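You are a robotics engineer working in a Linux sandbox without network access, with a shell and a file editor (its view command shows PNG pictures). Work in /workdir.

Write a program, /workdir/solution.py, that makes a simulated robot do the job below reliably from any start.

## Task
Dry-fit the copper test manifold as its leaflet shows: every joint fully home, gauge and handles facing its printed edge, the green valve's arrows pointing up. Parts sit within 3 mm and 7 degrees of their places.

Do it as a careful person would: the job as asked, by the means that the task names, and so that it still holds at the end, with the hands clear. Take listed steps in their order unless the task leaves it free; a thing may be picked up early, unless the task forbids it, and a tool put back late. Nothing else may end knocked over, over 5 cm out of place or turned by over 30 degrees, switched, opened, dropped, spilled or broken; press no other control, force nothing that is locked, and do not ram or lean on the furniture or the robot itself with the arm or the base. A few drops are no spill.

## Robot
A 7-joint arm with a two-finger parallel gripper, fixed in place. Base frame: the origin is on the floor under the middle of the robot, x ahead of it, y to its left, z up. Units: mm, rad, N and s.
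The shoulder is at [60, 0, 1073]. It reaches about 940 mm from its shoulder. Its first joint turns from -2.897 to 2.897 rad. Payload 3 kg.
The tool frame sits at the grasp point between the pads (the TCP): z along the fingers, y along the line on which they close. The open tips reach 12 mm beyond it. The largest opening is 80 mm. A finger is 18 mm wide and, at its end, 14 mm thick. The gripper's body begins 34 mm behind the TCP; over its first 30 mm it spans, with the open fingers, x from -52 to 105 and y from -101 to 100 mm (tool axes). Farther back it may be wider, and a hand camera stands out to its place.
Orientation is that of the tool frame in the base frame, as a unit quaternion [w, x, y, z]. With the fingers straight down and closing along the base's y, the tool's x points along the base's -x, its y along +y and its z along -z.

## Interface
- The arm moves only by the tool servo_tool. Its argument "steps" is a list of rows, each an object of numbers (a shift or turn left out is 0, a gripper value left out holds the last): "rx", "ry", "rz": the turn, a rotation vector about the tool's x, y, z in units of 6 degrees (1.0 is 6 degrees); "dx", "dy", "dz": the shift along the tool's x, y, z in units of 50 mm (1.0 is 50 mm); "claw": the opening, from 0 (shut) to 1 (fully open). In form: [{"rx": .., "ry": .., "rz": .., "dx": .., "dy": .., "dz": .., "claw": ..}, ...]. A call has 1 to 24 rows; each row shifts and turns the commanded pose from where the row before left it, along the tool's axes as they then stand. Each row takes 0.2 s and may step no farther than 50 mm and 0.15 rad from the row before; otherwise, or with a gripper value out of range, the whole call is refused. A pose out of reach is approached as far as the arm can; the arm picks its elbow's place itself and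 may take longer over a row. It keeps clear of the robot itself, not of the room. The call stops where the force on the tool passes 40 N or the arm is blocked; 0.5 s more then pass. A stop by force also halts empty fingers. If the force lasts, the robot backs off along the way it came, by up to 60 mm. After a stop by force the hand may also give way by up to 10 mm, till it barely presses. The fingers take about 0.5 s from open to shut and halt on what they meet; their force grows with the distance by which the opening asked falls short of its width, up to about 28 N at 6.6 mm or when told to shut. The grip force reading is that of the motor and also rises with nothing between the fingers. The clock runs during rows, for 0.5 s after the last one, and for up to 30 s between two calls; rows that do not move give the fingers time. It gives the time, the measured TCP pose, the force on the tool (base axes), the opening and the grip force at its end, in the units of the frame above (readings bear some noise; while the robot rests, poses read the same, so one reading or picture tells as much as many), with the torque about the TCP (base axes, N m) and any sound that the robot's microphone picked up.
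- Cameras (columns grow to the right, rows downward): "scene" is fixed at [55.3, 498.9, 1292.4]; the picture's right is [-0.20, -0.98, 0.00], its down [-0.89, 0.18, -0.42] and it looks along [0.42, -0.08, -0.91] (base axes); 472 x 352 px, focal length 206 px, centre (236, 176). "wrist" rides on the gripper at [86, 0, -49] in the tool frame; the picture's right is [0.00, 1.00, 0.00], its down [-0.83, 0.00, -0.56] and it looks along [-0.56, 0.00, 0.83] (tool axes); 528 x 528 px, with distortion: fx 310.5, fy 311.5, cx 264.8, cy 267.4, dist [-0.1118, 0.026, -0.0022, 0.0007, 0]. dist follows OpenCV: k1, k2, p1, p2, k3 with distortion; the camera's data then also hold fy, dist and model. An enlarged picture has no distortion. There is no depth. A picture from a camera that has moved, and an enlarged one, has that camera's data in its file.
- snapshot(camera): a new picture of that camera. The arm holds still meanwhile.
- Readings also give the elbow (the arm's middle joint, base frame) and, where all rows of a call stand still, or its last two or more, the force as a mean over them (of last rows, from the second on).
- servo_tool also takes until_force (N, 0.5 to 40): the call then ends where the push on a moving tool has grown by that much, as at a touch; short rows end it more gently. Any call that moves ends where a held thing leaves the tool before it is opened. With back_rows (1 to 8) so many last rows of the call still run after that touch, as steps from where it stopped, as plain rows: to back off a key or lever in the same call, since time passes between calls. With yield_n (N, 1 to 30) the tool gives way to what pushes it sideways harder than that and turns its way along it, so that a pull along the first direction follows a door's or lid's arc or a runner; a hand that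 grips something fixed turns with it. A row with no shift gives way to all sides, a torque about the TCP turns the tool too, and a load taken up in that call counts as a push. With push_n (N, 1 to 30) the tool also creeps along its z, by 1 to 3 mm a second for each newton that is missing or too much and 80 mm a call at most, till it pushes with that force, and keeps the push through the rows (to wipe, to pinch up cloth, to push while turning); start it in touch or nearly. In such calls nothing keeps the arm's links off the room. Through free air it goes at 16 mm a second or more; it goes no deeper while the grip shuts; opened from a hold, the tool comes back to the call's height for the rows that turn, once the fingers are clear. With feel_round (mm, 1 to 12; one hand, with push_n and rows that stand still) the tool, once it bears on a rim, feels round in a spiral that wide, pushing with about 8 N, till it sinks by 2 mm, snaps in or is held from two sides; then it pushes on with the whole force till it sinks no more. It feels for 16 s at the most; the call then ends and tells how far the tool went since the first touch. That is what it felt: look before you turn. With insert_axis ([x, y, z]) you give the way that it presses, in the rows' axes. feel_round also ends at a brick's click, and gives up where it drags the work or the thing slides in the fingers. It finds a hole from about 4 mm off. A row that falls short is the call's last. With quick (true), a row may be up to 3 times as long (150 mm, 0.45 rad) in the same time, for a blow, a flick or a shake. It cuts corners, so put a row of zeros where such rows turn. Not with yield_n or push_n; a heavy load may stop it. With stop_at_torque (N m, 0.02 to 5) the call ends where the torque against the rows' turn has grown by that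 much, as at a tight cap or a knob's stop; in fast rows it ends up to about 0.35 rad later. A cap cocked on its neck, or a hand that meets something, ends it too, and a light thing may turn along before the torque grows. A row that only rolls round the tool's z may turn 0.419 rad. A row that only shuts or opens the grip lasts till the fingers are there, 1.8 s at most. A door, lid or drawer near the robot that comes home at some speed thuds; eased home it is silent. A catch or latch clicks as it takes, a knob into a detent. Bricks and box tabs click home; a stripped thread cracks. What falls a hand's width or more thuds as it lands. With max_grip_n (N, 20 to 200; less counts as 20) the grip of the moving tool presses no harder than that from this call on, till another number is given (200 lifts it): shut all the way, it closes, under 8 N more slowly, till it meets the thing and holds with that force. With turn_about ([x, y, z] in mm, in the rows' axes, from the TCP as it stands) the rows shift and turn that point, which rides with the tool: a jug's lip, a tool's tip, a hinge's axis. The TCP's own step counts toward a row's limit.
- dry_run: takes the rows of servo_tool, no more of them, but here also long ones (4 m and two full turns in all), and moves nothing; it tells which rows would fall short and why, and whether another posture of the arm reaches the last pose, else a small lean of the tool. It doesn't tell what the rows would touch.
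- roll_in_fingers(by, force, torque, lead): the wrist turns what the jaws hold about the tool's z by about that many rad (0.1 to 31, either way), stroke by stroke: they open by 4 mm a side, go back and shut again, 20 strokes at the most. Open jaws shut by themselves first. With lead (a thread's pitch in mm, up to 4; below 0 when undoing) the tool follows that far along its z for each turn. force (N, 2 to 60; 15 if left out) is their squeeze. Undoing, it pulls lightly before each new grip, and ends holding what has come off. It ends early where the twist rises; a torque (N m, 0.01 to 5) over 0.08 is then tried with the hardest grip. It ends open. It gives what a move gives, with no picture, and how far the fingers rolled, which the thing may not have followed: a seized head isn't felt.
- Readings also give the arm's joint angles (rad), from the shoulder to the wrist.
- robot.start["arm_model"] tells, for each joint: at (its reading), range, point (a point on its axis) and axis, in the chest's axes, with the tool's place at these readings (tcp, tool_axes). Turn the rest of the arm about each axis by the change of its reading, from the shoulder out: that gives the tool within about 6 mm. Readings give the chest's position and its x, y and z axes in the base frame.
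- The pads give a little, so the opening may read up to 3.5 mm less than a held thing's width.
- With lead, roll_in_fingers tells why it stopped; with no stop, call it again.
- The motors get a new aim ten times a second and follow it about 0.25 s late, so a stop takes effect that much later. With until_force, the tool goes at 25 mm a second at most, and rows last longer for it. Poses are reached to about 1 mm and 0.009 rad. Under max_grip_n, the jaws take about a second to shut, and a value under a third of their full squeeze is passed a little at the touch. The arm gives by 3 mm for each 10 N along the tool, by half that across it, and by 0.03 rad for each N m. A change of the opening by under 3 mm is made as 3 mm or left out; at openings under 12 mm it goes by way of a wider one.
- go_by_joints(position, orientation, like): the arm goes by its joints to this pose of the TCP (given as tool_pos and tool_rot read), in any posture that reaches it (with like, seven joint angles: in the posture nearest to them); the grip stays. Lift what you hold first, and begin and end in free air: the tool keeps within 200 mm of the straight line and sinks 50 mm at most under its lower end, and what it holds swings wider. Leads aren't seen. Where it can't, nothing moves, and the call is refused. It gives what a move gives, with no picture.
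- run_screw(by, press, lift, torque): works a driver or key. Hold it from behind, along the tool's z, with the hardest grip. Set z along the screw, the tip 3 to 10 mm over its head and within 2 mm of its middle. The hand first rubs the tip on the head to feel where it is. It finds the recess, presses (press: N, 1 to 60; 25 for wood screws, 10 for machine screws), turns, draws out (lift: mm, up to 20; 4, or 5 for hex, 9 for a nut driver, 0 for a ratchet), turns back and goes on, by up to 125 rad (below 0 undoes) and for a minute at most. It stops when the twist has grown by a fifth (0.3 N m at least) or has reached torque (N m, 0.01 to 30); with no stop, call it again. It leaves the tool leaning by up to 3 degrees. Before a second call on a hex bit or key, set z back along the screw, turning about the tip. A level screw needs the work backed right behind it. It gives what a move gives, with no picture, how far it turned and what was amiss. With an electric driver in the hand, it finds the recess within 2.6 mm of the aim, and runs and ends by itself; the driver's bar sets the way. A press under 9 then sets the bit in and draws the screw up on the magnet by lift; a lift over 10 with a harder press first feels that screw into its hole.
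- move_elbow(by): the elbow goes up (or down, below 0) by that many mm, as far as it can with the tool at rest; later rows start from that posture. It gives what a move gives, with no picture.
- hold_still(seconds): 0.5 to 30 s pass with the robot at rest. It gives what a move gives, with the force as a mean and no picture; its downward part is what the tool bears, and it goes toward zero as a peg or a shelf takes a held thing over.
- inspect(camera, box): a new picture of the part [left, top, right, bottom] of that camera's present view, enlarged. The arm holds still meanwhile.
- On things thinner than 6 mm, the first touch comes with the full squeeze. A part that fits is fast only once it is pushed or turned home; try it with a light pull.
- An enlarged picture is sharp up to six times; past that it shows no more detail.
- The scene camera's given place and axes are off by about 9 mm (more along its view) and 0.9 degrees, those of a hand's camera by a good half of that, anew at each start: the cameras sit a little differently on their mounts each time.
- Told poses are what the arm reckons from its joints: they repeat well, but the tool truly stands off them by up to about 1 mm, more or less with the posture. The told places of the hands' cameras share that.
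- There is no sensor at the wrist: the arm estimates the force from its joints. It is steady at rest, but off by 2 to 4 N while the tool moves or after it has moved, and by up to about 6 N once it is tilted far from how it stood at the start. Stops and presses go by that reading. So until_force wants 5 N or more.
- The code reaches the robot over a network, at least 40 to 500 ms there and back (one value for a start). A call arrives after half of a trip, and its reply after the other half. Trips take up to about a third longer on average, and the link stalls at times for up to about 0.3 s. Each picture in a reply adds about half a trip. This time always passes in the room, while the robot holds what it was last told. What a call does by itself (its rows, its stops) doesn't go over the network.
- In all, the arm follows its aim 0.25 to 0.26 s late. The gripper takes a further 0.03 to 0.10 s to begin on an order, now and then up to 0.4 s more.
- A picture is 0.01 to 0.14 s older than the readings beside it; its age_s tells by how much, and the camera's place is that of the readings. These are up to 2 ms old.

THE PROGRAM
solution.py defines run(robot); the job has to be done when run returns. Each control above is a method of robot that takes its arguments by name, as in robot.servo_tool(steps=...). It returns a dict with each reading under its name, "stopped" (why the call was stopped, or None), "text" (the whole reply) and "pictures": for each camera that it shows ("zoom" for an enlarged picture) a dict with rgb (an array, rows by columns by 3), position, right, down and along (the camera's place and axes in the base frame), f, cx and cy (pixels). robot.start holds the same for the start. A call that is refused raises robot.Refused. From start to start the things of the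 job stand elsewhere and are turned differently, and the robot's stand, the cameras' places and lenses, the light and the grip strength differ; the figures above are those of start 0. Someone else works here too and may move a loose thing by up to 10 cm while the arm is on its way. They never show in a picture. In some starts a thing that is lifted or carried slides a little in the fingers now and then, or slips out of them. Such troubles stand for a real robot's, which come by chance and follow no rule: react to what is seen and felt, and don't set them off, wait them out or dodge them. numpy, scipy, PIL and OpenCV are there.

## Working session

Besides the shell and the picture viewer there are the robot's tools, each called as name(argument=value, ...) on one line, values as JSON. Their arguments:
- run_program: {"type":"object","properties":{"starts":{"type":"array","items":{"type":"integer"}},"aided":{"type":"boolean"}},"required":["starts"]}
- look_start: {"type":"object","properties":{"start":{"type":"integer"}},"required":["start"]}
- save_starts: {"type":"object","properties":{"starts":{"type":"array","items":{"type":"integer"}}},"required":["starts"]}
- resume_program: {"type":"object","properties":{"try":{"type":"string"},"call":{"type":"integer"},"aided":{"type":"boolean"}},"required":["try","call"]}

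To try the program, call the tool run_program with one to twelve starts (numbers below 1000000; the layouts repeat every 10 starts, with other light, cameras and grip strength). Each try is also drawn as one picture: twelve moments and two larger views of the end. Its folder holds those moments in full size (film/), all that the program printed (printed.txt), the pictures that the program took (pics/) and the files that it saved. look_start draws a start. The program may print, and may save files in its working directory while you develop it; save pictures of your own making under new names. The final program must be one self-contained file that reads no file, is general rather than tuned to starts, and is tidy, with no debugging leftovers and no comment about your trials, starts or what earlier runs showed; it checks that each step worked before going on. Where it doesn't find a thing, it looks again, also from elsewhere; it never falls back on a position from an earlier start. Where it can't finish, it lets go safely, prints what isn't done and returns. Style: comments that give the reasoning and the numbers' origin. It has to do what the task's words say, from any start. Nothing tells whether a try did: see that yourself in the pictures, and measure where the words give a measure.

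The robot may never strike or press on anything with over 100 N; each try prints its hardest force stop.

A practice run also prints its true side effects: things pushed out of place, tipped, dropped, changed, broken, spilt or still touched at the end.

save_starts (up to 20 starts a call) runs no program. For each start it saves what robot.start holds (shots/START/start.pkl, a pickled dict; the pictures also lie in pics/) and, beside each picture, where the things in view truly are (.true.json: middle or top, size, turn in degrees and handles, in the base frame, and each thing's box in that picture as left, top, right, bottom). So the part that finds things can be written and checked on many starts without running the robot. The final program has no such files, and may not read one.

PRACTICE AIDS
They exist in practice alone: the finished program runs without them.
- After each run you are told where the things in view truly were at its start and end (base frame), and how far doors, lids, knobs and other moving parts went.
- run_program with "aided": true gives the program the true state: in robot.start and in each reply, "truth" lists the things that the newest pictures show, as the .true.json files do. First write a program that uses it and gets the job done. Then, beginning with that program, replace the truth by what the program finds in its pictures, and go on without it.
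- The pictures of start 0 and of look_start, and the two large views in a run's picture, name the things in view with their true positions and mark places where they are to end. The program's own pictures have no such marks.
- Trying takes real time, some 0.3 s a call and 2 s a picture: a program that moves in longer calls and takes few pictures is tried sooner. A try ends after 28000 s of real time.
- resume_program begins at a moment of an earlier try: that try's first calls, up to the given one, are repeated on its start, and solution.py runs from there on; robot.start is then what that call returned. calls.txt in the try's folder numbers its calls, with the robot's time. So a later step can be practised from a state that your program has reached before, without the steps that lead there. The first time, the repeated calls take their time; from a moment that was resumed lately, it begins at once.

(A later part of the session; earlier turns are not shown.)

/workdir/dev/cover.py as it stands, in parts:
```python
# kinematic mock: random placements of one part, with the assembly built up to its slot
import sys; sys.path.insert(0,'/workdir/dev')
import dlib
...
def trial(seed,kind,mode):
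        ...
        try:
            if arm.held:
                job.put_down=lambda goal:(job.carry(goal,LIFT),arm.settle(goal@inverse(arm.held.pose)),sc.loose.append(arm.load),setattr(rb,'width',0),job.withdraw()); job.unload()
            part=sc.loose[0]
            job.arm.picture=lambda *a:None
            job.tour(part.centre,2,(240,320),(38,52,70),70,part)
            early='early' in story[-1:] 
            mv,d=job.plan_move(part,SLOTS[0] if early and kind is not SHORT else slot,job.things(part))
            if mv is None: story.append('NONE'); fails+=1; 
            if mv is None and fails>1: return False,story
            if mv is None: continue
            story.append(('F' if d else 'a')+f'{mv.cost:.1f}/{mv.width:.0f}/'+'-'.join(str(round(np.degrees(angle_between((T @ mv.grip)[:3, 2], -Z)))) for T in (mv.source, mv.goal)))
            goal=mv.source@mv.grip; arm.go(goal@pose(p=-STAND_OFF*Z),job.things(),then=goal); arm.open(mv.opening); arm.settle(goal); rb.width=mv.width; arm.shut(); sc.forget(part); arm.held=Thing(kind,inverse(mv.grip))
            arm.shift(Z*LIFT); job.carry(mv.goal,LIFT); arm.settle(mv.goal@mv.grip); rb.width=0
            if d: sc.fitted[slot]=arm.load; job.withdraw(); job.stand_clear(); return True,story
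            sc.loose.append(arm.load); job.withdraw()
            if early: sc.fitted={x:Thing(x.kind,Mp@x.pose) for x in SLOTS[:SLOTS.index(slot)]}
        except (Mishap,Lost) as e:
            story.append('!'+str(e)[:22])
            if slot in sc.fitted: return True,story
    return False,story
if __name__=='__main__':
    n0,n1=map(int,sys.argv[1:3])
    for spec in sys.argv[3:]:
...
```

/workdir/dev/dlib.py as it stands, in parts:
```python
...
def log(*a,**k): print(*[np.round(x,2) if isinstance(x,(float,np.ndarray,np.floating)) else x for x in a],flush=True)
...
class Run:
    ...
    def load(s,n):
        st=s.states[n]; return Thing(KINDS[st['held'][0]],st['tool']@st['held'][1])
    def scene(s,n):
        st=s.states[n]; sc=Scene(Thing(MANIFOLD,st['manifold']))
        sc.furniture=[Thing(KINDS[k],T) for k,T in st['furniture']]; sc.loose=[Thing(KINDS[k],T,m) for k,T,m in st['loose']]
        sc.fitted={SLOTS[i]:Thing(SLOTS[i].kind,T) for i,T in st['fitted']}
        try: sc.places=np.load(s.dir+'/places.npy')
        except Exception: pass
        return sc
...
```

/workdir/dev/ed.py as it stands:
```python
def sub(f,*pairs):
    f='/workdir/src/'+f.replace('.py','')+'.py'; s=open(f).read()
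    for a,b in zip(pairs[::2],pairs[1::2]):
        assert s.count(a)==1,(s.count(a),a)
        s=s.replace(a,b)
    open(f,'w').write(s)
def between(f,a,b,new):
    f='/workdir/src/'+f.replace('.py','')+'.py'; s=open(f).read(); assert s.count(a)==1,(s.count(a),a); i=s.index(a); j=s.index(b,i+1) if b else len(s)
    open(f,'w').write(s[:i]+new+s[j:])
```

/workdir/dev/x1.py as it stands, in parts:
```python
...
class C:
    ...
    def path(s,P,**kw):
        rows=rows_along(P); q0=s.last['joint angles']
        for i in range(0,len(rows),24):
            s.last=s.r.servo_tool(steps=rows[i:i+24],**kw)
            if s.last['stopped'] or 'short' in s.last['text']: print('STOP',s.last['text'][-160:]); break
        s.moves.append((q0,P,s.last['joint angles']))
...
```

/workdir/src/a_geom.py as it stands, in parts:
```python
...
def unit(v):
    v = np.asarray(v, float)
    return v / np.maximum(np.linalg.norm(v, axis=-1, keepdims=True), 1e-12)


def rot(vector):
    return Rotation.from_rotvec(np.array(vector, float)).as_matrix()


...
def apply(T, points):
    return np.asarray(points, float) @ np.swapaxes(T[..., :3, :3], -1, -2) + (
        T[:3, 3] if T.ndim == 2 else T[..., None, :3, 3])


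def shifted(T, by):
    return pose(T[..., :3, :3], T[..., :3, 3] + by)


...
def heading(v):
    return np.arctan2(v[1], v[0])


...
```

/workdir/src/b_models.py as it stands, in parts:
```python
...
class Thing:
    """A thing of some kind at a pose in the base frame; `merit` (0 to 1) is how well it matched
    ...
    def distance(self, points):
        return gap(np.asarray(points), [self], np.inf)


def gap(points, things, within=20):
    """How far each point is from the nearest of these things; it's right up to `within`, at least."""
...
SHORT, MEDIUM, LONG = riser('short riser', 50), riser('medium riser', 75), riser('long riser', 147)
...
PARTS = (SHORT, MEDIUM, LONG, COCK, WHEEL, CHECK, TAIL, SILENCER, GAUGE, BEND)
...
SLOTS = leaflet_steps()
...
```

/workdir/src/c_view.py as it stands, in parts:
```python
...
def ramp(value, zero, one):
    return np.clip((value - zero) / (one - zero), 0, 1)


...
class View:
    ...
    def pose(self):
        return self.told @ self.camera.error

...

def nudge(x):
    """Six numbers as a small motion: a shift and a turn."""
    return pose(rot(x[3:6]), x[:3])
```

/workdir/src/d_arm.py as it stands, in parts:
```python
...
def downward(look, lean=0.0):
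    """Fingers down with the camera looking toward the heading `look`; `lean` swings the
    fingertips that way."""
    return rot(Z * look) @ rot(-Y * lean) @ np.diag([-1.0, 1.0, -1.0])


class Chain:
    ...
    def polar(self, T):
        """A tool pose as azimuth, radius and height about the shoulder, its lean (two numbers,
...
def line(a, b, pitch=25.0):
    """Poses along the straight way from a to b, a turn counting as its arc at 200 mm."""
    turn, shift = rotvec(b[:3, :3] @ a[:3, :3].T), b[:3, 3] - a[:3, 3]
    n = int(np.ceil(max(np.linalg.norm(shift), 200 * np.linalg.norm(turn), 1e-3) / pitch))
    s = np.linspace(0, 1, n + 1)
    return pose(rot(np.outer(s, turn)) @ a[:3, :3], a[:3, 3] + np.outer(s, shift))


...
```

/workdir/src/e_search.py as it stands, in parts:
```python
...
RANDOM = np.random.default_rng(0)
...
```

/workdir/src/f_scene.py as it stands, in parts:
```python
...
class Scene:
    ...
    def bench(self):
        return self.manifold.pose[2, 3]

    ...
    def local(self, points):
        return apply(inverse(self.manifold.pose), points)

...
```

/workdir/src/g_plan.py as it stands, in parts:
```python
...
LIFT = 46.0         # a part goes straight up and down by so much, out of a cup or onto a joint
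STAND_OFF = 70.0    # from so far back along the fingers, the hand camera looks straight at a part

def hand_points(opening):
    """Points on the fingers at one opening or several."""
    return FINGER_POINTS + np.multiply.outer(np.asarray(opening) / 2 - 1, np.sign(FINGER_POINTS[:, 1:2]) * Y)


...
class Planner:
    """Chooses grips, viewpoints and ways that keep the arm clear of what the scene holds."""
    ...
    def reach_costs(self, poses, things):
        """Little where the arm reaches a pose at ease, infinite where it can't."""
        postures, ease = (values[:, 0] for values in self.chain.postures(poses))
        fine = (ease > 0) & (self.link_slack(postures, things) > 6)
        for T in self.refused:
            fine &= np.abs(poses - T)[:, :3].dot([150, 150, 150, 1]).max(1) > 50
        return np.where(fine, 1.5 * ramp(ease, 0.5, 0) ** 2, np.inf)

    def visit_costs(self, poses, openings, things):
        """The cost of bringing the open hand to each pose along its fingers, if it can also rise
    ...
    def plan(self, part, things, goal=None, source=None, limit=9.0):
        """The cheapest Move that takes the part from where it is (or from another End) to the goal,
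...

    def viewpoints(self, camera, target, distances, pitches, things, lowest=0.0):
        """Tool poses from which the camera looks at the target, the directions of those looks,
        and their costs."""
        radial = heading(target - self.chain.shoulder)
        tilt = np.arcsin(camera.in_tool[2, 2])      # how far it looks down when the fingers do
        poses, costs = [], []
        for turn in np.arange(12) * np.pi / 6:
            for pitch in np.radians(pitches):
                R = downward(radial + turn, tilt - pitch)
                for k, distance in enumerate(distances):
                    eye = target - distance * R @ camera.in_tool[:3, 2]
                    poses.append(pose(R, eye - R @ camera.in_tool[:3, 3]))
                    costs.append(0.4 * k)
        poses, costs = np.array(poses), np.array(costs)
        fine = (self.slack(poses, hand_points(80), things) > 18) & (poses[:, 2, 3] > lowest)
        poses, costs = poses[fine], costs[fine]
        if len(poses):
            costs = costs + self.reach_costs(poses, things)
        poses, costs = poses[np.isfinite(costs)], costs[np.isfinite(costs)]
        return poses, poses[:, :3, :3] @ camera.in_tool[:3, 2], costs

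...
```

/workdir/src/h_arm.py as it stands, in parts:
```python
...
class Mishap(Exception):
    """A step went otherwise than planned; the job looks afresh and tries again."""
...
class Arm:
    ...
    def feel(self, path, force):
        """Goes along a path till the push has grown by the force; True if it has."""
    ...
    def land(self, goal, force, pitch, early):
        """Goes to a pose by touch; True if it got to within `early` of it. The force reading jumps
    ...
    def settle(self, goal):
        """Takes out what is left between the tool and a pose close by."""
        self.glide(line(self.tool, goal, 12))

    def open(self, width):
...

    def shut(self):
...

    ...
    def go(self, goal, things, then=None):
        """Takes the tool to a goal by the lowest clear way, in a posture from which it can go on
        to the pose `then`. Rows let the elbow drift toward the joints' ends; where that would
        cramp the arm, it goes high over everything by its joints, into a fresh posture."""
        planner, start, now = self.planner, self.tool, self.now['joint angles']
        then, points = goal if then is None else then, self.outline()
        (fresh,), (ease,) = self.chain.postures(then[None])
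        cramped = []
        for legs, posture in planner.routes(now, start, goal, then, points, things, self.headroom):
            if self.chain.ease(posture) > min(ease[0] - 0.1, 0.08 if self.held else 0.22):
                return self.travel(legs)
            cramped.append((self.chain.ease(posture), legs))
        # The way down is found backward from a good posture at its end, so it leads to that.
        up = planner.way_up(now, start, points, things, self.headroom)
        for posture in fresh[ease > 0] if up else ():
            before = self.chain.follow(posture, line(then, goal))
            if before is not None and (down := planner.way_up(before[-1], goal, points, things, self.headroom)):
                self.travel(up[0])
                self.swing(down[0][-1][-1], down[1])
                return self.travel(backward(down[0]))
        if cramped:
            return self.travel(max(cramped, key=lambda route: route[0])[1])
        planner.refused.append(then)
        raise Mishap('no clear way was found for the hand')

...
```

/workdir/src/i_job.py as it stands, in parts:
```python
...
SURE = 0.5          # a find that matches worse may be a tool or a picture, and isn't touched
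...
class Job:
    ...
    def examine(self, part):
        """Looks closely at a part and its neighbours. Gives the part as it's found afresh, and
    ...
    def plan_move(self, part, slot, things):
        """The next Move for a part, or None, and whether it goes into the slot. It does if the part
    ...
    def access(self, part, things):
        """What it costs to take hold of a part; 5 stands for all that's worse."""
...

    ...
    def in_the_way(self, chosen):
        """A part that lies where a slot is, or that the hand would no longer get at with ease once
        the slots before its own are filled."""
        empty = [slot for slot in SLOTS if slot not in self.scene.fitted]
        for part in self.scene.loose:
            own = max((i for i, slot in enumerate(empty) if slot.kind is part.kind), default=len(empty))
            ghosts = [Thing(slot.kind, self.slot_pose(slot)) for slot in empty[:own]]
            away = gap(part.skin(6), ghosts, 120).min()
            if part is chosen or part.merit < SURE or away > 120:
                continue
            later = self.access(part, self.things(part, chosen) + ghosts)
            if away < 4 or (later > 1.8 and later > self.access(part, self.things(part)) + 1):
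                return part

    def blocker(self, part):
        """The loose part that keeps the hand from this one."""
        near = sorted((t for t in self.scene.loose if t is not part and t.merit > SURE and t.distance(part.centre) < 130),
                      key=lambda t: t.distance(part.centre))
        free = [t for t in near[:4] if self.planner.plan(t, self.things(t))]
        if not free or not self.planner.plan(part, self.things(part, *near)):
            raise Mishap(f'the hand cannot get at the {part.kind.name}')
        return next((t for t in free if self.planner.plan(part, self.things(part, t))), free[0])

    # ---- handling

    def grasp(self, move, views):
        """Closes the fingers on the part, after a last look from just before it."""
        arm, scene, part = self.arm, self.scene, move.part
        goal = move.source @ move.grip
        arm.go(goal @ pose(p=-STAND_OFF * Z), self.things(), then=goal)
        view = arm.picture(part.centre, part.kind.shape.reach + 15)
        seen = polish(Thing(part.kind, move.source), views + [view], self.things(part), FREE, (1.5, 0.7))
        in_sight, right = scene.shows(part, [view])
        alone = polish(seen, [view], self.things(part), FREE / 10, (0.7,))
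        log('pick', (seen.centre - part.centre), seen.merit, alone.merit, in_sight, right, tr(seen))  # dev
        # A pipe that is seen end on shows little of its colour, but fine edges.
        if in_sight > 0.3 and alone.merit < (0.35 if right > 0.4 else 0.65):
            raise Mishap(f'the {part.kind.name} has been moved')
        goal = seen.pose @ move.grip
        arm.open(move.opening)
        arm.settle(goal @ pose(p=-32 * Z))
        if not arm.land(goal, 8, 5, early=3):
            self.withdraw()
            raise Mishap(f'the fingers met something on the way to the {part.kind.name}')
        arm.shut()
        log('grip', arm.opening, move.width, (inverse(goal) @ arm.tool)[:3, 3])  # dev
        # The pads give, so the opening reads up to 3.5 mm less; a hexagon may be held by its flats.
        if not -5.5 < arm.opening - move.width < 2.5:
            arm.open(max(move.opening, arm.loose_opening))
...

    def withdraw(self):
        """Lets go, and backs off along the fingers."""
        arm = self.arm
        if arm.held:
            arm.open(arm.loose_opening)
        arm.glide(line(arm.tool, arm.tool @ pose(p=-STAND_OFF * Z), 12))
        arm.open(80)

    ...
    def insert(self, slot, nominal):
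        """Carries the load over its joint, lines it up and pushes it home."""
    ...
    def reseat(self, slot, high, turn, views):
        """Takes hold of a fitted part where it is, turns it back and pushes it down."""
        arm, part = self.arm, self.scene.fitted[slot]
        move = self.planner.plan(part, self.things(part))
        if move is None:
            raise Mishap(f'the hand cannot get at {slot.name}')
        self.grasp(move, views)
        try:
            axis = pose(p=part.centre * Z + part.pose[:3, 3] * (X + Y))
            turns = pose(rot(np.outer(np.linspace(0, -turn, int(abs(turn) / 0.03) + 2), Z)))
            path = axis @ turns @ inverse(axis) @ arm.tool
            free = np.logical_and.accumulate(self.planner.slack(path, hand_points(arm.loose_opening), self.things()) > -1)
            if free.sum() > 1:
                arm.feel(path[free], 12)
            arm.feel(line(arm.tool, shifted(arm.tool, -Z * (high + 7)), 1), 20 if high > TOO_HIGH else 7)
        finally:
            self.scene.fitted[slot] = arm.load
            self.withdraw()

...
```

```bash
cd /workdir; cat > dev/e1.py <<'EOF'
import sys; sys.path.insert(0,'/workdir/dev')
from ed import *
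sub('g_plan','''    def viewpoints(self''','''    def plan_push(self, part, way, things):
        """The tool pose from which the shut fingertips, going along `way`, push the part through
        its balance point; None if the hand has no room for that."""
        ahead, middle = unit(way), apply(part.pose, part.kind.balance)
        axes = np.array([ahead, np.cross(Z, ahead), Z])
        skin = (part.skin(3) - middle) @ axes.T
        lane = skin[np.abs(skin[:, 1]) < 16]
        poses, costs = [], []
        for look in heading(ahead) + np.arange(16) * np.pi / 8:
            for lean in (0, 0.3, -0.3, 0.55, 0.8):
                tips = hand_points(0) @ (axes @ downward(look, lean)).T
                rise = skin[:, 2].min() + 2.5 - tips[:, 2].min()
                tips = tips[tips[:, 2] + rise < lane[:, 2].max() + 3]
                front = tips[tips[:, 0] > tips[:, 0].max() - 3]
                for aside in (0, 4, -4, 8, -8):
                    place = lane[:, 0].min() - CLOSE - front[:, 0].max(), aside - front[:, 1].mean(), rise
                    poses.append(pose(downward(look, lean), middle + place @ axes))
                    costs.append(lean ** 2 + abs(aside) / 8 + 4 / (np.ptp(front[:, 1]) + 4))
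        poses, costs = np.array(poses), np.array(costs)
        for share in (0, 1, 0.5, 0.25, 0.75):
            live = np.flatnonzero(np.isfinite(costs))
            costs[live] += self.visit_costs(shifted(poses[live], share * way), np.zeros(len(live)), things + [part] * (share == 0)) / 3
        return poses[costs.argmin()] if np.isfinite(costs.min()) else None

    def viewpoints(self''','''STAND_OFF = 70.0''','''CLOSE = 5.0         # a push begins so far from the part
STAND_OFF = 70.0''')
between('i_job','    def blocker(self','    # ---- handling','''    def blocker(self, part):
        """The loose part that keeps the hand from gripping or pushing this one, if there is one."""
        near = sorted((t for t in self.scene.loose if t is not part and t.merit > SURE and t.distance(part.centre) < 150),
                      key=lambda t: t.distance(part.centre))
        free = [t for t in near[:4] if self.planner.plan(t, self.things(t))]
        if free and self.planner.plan(part, self.things(part, *near)):
            return next((t for t in free if self.planner.plan(part, self.things(part, t))), free[0])
        return free[0] if free and not self.best_push(part) else None

    def best_push(self, part):
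        """Where the fingertips start and the way that they go, to push a lying part along or across
        its axis to where it can be gripped, or at least to a freer and nearer place. Or None."""
        things, skin, axis = self.things(part), part.skin(4), heading(part.pose[:3, 2])
        tight, options = min(gap(skin, things).min(), 0), []

        def remoteness(point):
            return np.linalg.norm((self.scene.places - point)[:, :2], axis=1).min()

        for ahead in rot(np.outer(axis + np.arange(4) * np.pi / 2, Z))[..., 0]:
            for length in range(10, 200, 10):
                moved = Thing(part.kind, shifted(part.pose, length * ahead))
                # It may slide along an edge at a slight angle, but it mustn't go toward the bench's rim.
                if (gap(skin + length * ahead, things).min() < tight - 1.5 - length / 20
                        or remoteness(moved.centre) > max(remoteness(part.centre) + 3, 10)):
                    break
                if length in (20, 40, 70, 100, 140, 190):
                    cost = (length / 150 + np.linalg.norm(moved.centre - self.arm.chain.shoulder) / 100
                            - min(gap(moved.centre, things, 60), 60) / 40 + self.access(moved, things) + RANDOM.random())
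                    options.append((cost, (length + CLOSE) * ahead))
        for _, way in sorted(options, key=lambda option: option[0]):
            if (start := self.planner.plan_push(part, way, things)) is not None:
                return start, way

''')
sub('i_job','''    def withdraw(self):''','''    def nudge(self, part):
        """Pushes a part out of a place where the fingers can't get round it."""
        arm, push = self.arm, self.best_push(part)
        if push is None:
            raise Mishap(f'the hand cannot get at the {part.kind.name}')
        start, way = push
        log('nudge', part.kind.name, self.scene.manifold.pose[:3, :3].T @ way, self.planner.chain.polar(start))  # dev
        arm.go(start @ pose(p=-STAND_OFF * Z), self.things(), then=start)
        arm.shut()
        arm.settle(start @ pose(p=-32 * Z))
        if arm.land(start, 8, 5, early=3):
            arm.feel(line(arm.tool, shifted(start, way), 5), 9)
            part.pose = shifted(part.pose, (arm.tool - start)[:3, 3] - CLOSE * unit(way))
        self.withdraw()

    def withdraw(self):''','''        if move is None:
            part, views = self.examine(self.blocker(part))
            move, direct = self.plan_move(part, slot, self.things(part))
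        if move is None:
            raise Mishap(f'the hand cannot get at the {part.kind.name}')
''','''        if move is None and (other := self.blocker(part)):
            part, views = self.examine(other)
            move, direct = self.plan_move(part, slot, self.things(part))
        if move is None:
            return self.nudge(part)
''','''            if part is chosen or part.merit < SURE or away > 120:
''','''            # For a part far out, the arm stretches low over the bench.
            far = np.linalg.norm((part.centre - self.arm.chain.shoulder)[:2]) > 760
            if part is chosen or part.merit < SURE or (away > 120 and not far):
''')
sub('c_view','def nudge(x):','def motion(x):')
EOF
python dev/e1.py; grep -n "nudge(" src/*.py | grep -v "self.nudge\|def nudge\|'nudge'" | cut -c1-60; sed -i 's/\([ @(]\)nudge(x/\1motion(x/g' src/c_view.py src/e_search.py src/f_scene.py; grep -n "nudge" src/*.py dev/*.py | cut -c1-120
python - <<'EOF'
s=open('/workdir/dev/cover.py').read()
s=s.replace("""            if mv is None: story.append('NONE'); fails+=1; 
            if mv is None and fails>1: return False,story
            if mv is None: continue
""","""            if mv is None: c=part.centre; job.nudge(part); story.append('N'+str((sc.local(part.centre)-sc.local(c)).round()[:2])); continue
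""").replace("""            if slot in sc.fitted: return True,story
""","""            if slot in sc.fitted: return True,story
            fails+='cannot' in str(e)
            if fails>1: break
""")
open('/workdir/dev/cover.py','w').write(s)
EOF
```

```text
src/e_search.py:158:        return about @ nudge(x) @ inner
src/f_scene.py:55:        return Sight(view, lambda x: outli
src/f_scene.py:59:    pads = [Sight(view, lambda x, view=vie
src/f_scene.py:63:        camera.error = nudge(x)
src/i_job.py:281:    def nudge(self, part):
src/i_job.py:287:        log('nudge', part.kind.name, self.scene.manifold.pose[:3, :3].T @ way, self.planner.chain.polar
src/i_job.py:479:            return self.nudge(part)
dev/e1.py:63:sub('i_job','''    def withdraw(self):''','''    def nudge(self, part):
dev/e1.py:69:        log('nudge', part.kind.name, self.scene.manifold.pose[:3, :3].T @ way, self.planner.chain.polar(sta
dev/e1.py:87:            return self.nudge(part)
dev/e1.py:93:sub('c_view','def nudge(x):','def motion(x):')
dev/mfit.py:40:                d=np.zeros(6); d[i]=1e-3; J[:,nd+6*g+i]=((v.pixels(apply(T@nudge(d),P))-uv)*n).sum(1)/1e-
dev/mfit.py:44:        for g in range(G): poses[g]=poses[g]@nudge(d[nd+6*g:nd+6*g+6])
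dev/t.py:32:        sights.append(Sight(v,lambda x,o=o:(setattr(cam,'error',nudge(x)),o(place(x)))[1],lambda x,v=v:inver
dev/t.py:34:    x,e,met=align(sights,np.zeros(10),prior,[8,5,3,2,1,0.6]); x1=x.copy(); cam.error=nudge(x)
dev/t.py:35:    pads=[Sight(v,lambda x,v=v:pad_edges(v.opening),lambda x:inverse(CAM@nudge(x))) for v in vs if not v.wid
dev/t.py:36:    x,e,met2=align(sights+pads,x,prior,[2,1.2,0.6,0.3]); cam.error=nudge(x)
```

```bash
cd /workdir; sed -i 's/nudge(/motion(/g' dev/mfit.py dev/t.py; cat > dev/w2.py <<'EOF'
import sys; sys.path.insert(0,'/workdir/dev')
from dlib import *
np.set_printoptions(precision=2,suppress=True,linewidth=220)
for name,n,kind,slot in (('013_start26',172,MEDIUM,SLOTS[3]),):
    r=Run(name); sc=r.scene(n); st=dict(r.start,pictures=pickle.load(open('/workdir/shots/10/start.pkl','rb'))['pictures'])
    class R: start=st
    job=Job(R); job.scene=sc; pl=job.planner; pl.bench=sc.bench
    sc.loose=[t for t in sc.loose if t.merit>.55]
    part=[t for t in sc.loose if t.kind is kind][-1]; print(name,sc.local(part.centre))
    for k in range(5):
        t=time.time(); m,d=job.plan_move(part,slot,job.things(part))
        if m: print('move',d,m.cost); break
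        b=job.blocker(part); print('blocker',b and b.kind.name,time.time()-t)
        if b: sc.loose.remove(b); continue
        p=job.best_push(part)
        if p is None: print('none'); break
        part.pose=shifted(part.pose,p[1]-5*unit(p[1])); print(pl.chain.polar(p[0]),sc.local(part.centre),time.time()-t)
EOF
export OMP_NUM_THREADS=1 OPENBLAS_NUM_THREADS=1; (timeout 500 python dev/cover.py 0 20 medium:lie > /tmp/c1.txt 2>&1 &); python dev/w2.py; timeout 400 python dev/cover.py 0 10 tail:lie gauge:lie bend:lie; while pgrep -f cover.py >/dev/null; do sleep 2; done; cat /tmp/c1.txt
```

```text
013_start26 [-287.08  160.98    7.84]
blocker long riser 5.517026662826538
blocker short riser 3.4319207668304443
blocker None 2.346374750137329
none
   1 False [-444, 38] !the hand cannot get at !the hand cannot get at
   4 False [36, 93] !the hand cannot get at !the hand cannot get at
tail:lie 8 of 10 moves 10 66 s
   1 False [-336, 111] !the hand cannot get at !the hand cannot get at
   7 True [-191, 83] early a1.5/50/11-11 a1.0/50/0-0 a2.4/50/23-67 F0.4/50/0-0
   8 True [-63, -105] early a1.1/50/0-0 a1.0/50/0-0 F2.7/50/45-49
gauge:lie 9 of 10 moves 20 39 s
   0 False [-455, 60] a4.8/20/34-34 a1.9/20/0-0 a1.9/20/0-0 a1.9/20/0-0 a1.9/20/0-0 a1.9/20/0-0 a1.9/20/0-0
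   1 False [-444, 38] !the hand cannot get at !the hand cannot get at
   2 False [152, -86] early a2.8/20/11-11 N[-28.  28.] N[14. 14.] N[14. 14.] N[-14.  14.] !the hand cannot get at !the hand cannot get at
   4 False [-26, -84] a2.7/20/11-11 a2.0/20/0-0 a2.0/20/0-0 a1.9/20/0-0 a1.9/20/0-0 a1.9/20/0-0 a1.9/20/0-0
   5 False [-204, -225] a1.9/20/0-0 a1.9/20/0-0 a1.9/20/0-0 a1.9/20/0-0 a1.9/20/0-0 a1.9/20/0-0 a1.9/20/0-0
   6 False [-151, -107] early N[163. -98.] a1.9/20/0-0 a1.9/20/0-0 a2.0/20/0-0 a1.9/20/0-0 a1.9/20/0-0 a1.9/20/0-0
   7 False [342, -243] a2.3/20/0-0 a2.0/20/0-0 a2.0/20/0-0 a1.9/20/0-0 a1.9/20/0-0 a1.9/20/0-0 a1.9/20/0-0
bend:lie 3 of 10 moves 39 175 s
   1 False [-336, 111] !the hand cannot get at !the hand cannot get at
   8 True [-63, -105] N[ -6. -70.] F3.6/16/45-45
   13 False [-398, 110] !the hand cannot get at !the hand cannot get at
   19 False [-180, 99] N[18. -9.] N[18. -9.] N[18. -9.] !the hand cannot get at !the hand cannot get at
medium:lie 17 of 20 moves 21 79 s
```

```bash
cd /workdir; cat > dev/e1.py <<'EOF'
import sys; sys.path.insert(0,'/workdir/dev')
from ed import *
sub('g_plan','(ease > 0) & (self.link_slack','(ease > -0.25) & (self.link_slack','1.5 * ramp(ease, 0.5, 0) ** 2','6 * (0.5 - ease) ** 2')
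sub('h_arm','fresh[ease > 0]','fresh[ease > -1]')
EOF
python dev/e1.py; cat > dev/w.py <<'EOF'
import sys; sys.path.insert(0,'/workdir/dev')
from cover import *
np.set_printoptions(precision=1,suppress=True,linewidth=220)
class Stop(Exception): pass
op=Planner.plan_push; ims=[]
def pp(self,part,way,things):
    r=op(self,part,way,things); print('   way',J.scene.manifold.pose[:3,:3].T@way,r is not None,end=''); return r
Planner.plan_push=pp
def nd(self,part):
    global J; J=self; sc=self.scene
    print('part',sc.local(part.centre),'axis',sc.manifold.pose[:3,:3].T@part.pose[:3,2],'radius',self.arm.chain.polar(pose(p=part.centre))[1].round(),[(t.kind.name,round(float(gap(part.skin(3),[t],60).min()))) for t in sc.things(part) if gap(part.skin(3),[t],60).min()<60])
    self.best_push(part); print(); raise Stop
Job.nudge=nd
for a in sys.argv[1:]:
    seed,name,mode=a.split(':'); k=[k for k in PARTS if name in k.name][0]
    try: print(seed,k.name,trial(int(seed),k,mode))
    except Stop: pass
EOF
export OMP_NUM_THREADS=1 OPENBLAS_NUM_THREADS=1; (timeout 500 python dev/cover.py 0 10 bend:lie > /tmp/c1.txt 2>&1 &); python dev/w.py 1:tail:lie 4:tail:lie 1:gauge:lie 1:medium:lie 13:medium:lie 19:medium:lie | cut -c1-420; while pgrep -f cover.py >/dev/null; do sleep 2; done; cat /tmp/c1.txt
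```

```text
part [-444.4   37.6   11.1] axis [ 0.8 -0.6  0.1] radius 893.0 [('pipe board', 25)]
   way [-18.9  16.3   0. ] False   way [-34.1  29.4   0. ] False   way [-16.3 -18.9   0. ] False   way [16.3 18.9  0. ] False   way [-56.8  48.9   0. ] False   way [ 18.9 -16.3   0. ] False   way [29.4 34.1  0. ] False
part [35.9 93.3 11.1] axis [-0.4  0.9  0.1] radius 666.0 [('manifold', 23), ('leaflet', 9), ('medium riser', 59), ('long riser', 59)]
   way [-22.8 -10.4   0. ] False   way [-41.  -18.6   0. ] False   way [ 10.4 -22.8   0. ] False   way [22.8 10.4  0. ] False
part [-335.9  110.7   11.8] axis [ 0.8 -0.7  0. ] radius 873.0 [('pipe board', 11), ('leaflet', 23)]
   way [ 18.9 -16.3   0. ] False
part [-335.9  110.7    7.9] axis [-0.5  0.9  0. ] radius 873.0 [('pipe board', 9), ('leaflet', 40)]
   way [-22.2 -11.4   0. ] False
part [-398.2  109.9    7.9] axis [-0.6  0.8  0. ] radius 870.0 [('pipe board', 32)]
   way [19.7 15.3  0. ] False   way [ 15.3 -19.7   0. ] False   way [ 27.6 -35.5   0. ] False
part [-180.2   98.6    7.9] axis [-0.9  0.5  0. ] radius 670.0 [('manifold', 30), ('pipe board', 37), ('leaflet', 37)]
   way [-11.3 -22.3   0. ] False   way [ 22.3 -11.3   0. ] True
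   0 False [-455, 60] a4.8/20/34-34 a1.9/20/0-0 a1.9/20/0-0 a1.9/20/0-0 a1.9/20/0-0 a1.9/20/0-0 a1.9/20/0-0
   1 False [-444, 38] !the hand cannot get at !the hand cannot get at
   4 False [-26, -84] a2.5/20/11-11 a1.9/20/0-0 a2.0/20/0-0 a2.1/20/0-0 a1.9/20/0-0 a1.9/20/0-0 a2.1/20/0-0
   5 False [-204, -225] a2.0/20/0-0 a2.0/20/0-0 a2.2/20/0-0 a2.2/20/0-0 a2.0/20/0-0 a2.1/20/0-0 a2.2/20/0-0
   6 False [-151, -107] early N[ 17. -10.] N[ 60. -36.] a2.4/20/11-11 a1.9/20/0-0 a1.9/20/0-0 a1.9/20/0-0 a1.9/20/0-0
bend:lie 5 of 10 moves 33 107 s
```

```bash
cd /workdir; ls; wc -l src/*.py dev/*.py; cat dev/build.sh; bash dev/build.sh; python -c "import ast;ast.parse(open('solution.py').read());print('ok')"
```

```text
dev
pics
runs
shots
solution.py
src
start0
view
   278 src/a_geom.py
   218 src/b_models.py
   245 src/c_view.py
   151 src/d_arm.py
   205 src/e_search.py
   276 src/f_scene.py
   297 src/g_plan.py
   166 src/h_arm.py
   542 src/i_job.py
    88 dev/cover.py
   101 dev/dlib.py
     4 dev/e1.py
     9 dev/ed.py
    58 dev/hooks.py
    23 dev/lean.py
    11 dev/ls_truth.py
    72 dev/mfit.py
    15 dev/mont.py
    39 dev/t.py
    21 dev/t2.py
    24 dev/t3.py
    13 dev/th.py
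     9 dev/truth.py
    34 dev/v.py
    17 dev/w.py
    17 dev/w2.py
    15 dev/w3.py
    42 dev/x1.py
    50 dev/x2lib.py
    56 dev/xlib.py
  3096 total
#!/bin/bash
cd /workdir; cat src/*.py dev/hooks.py $@ > solution.py; python -c "import ast;ast.parse(open('solution.py').read())"
ok
```

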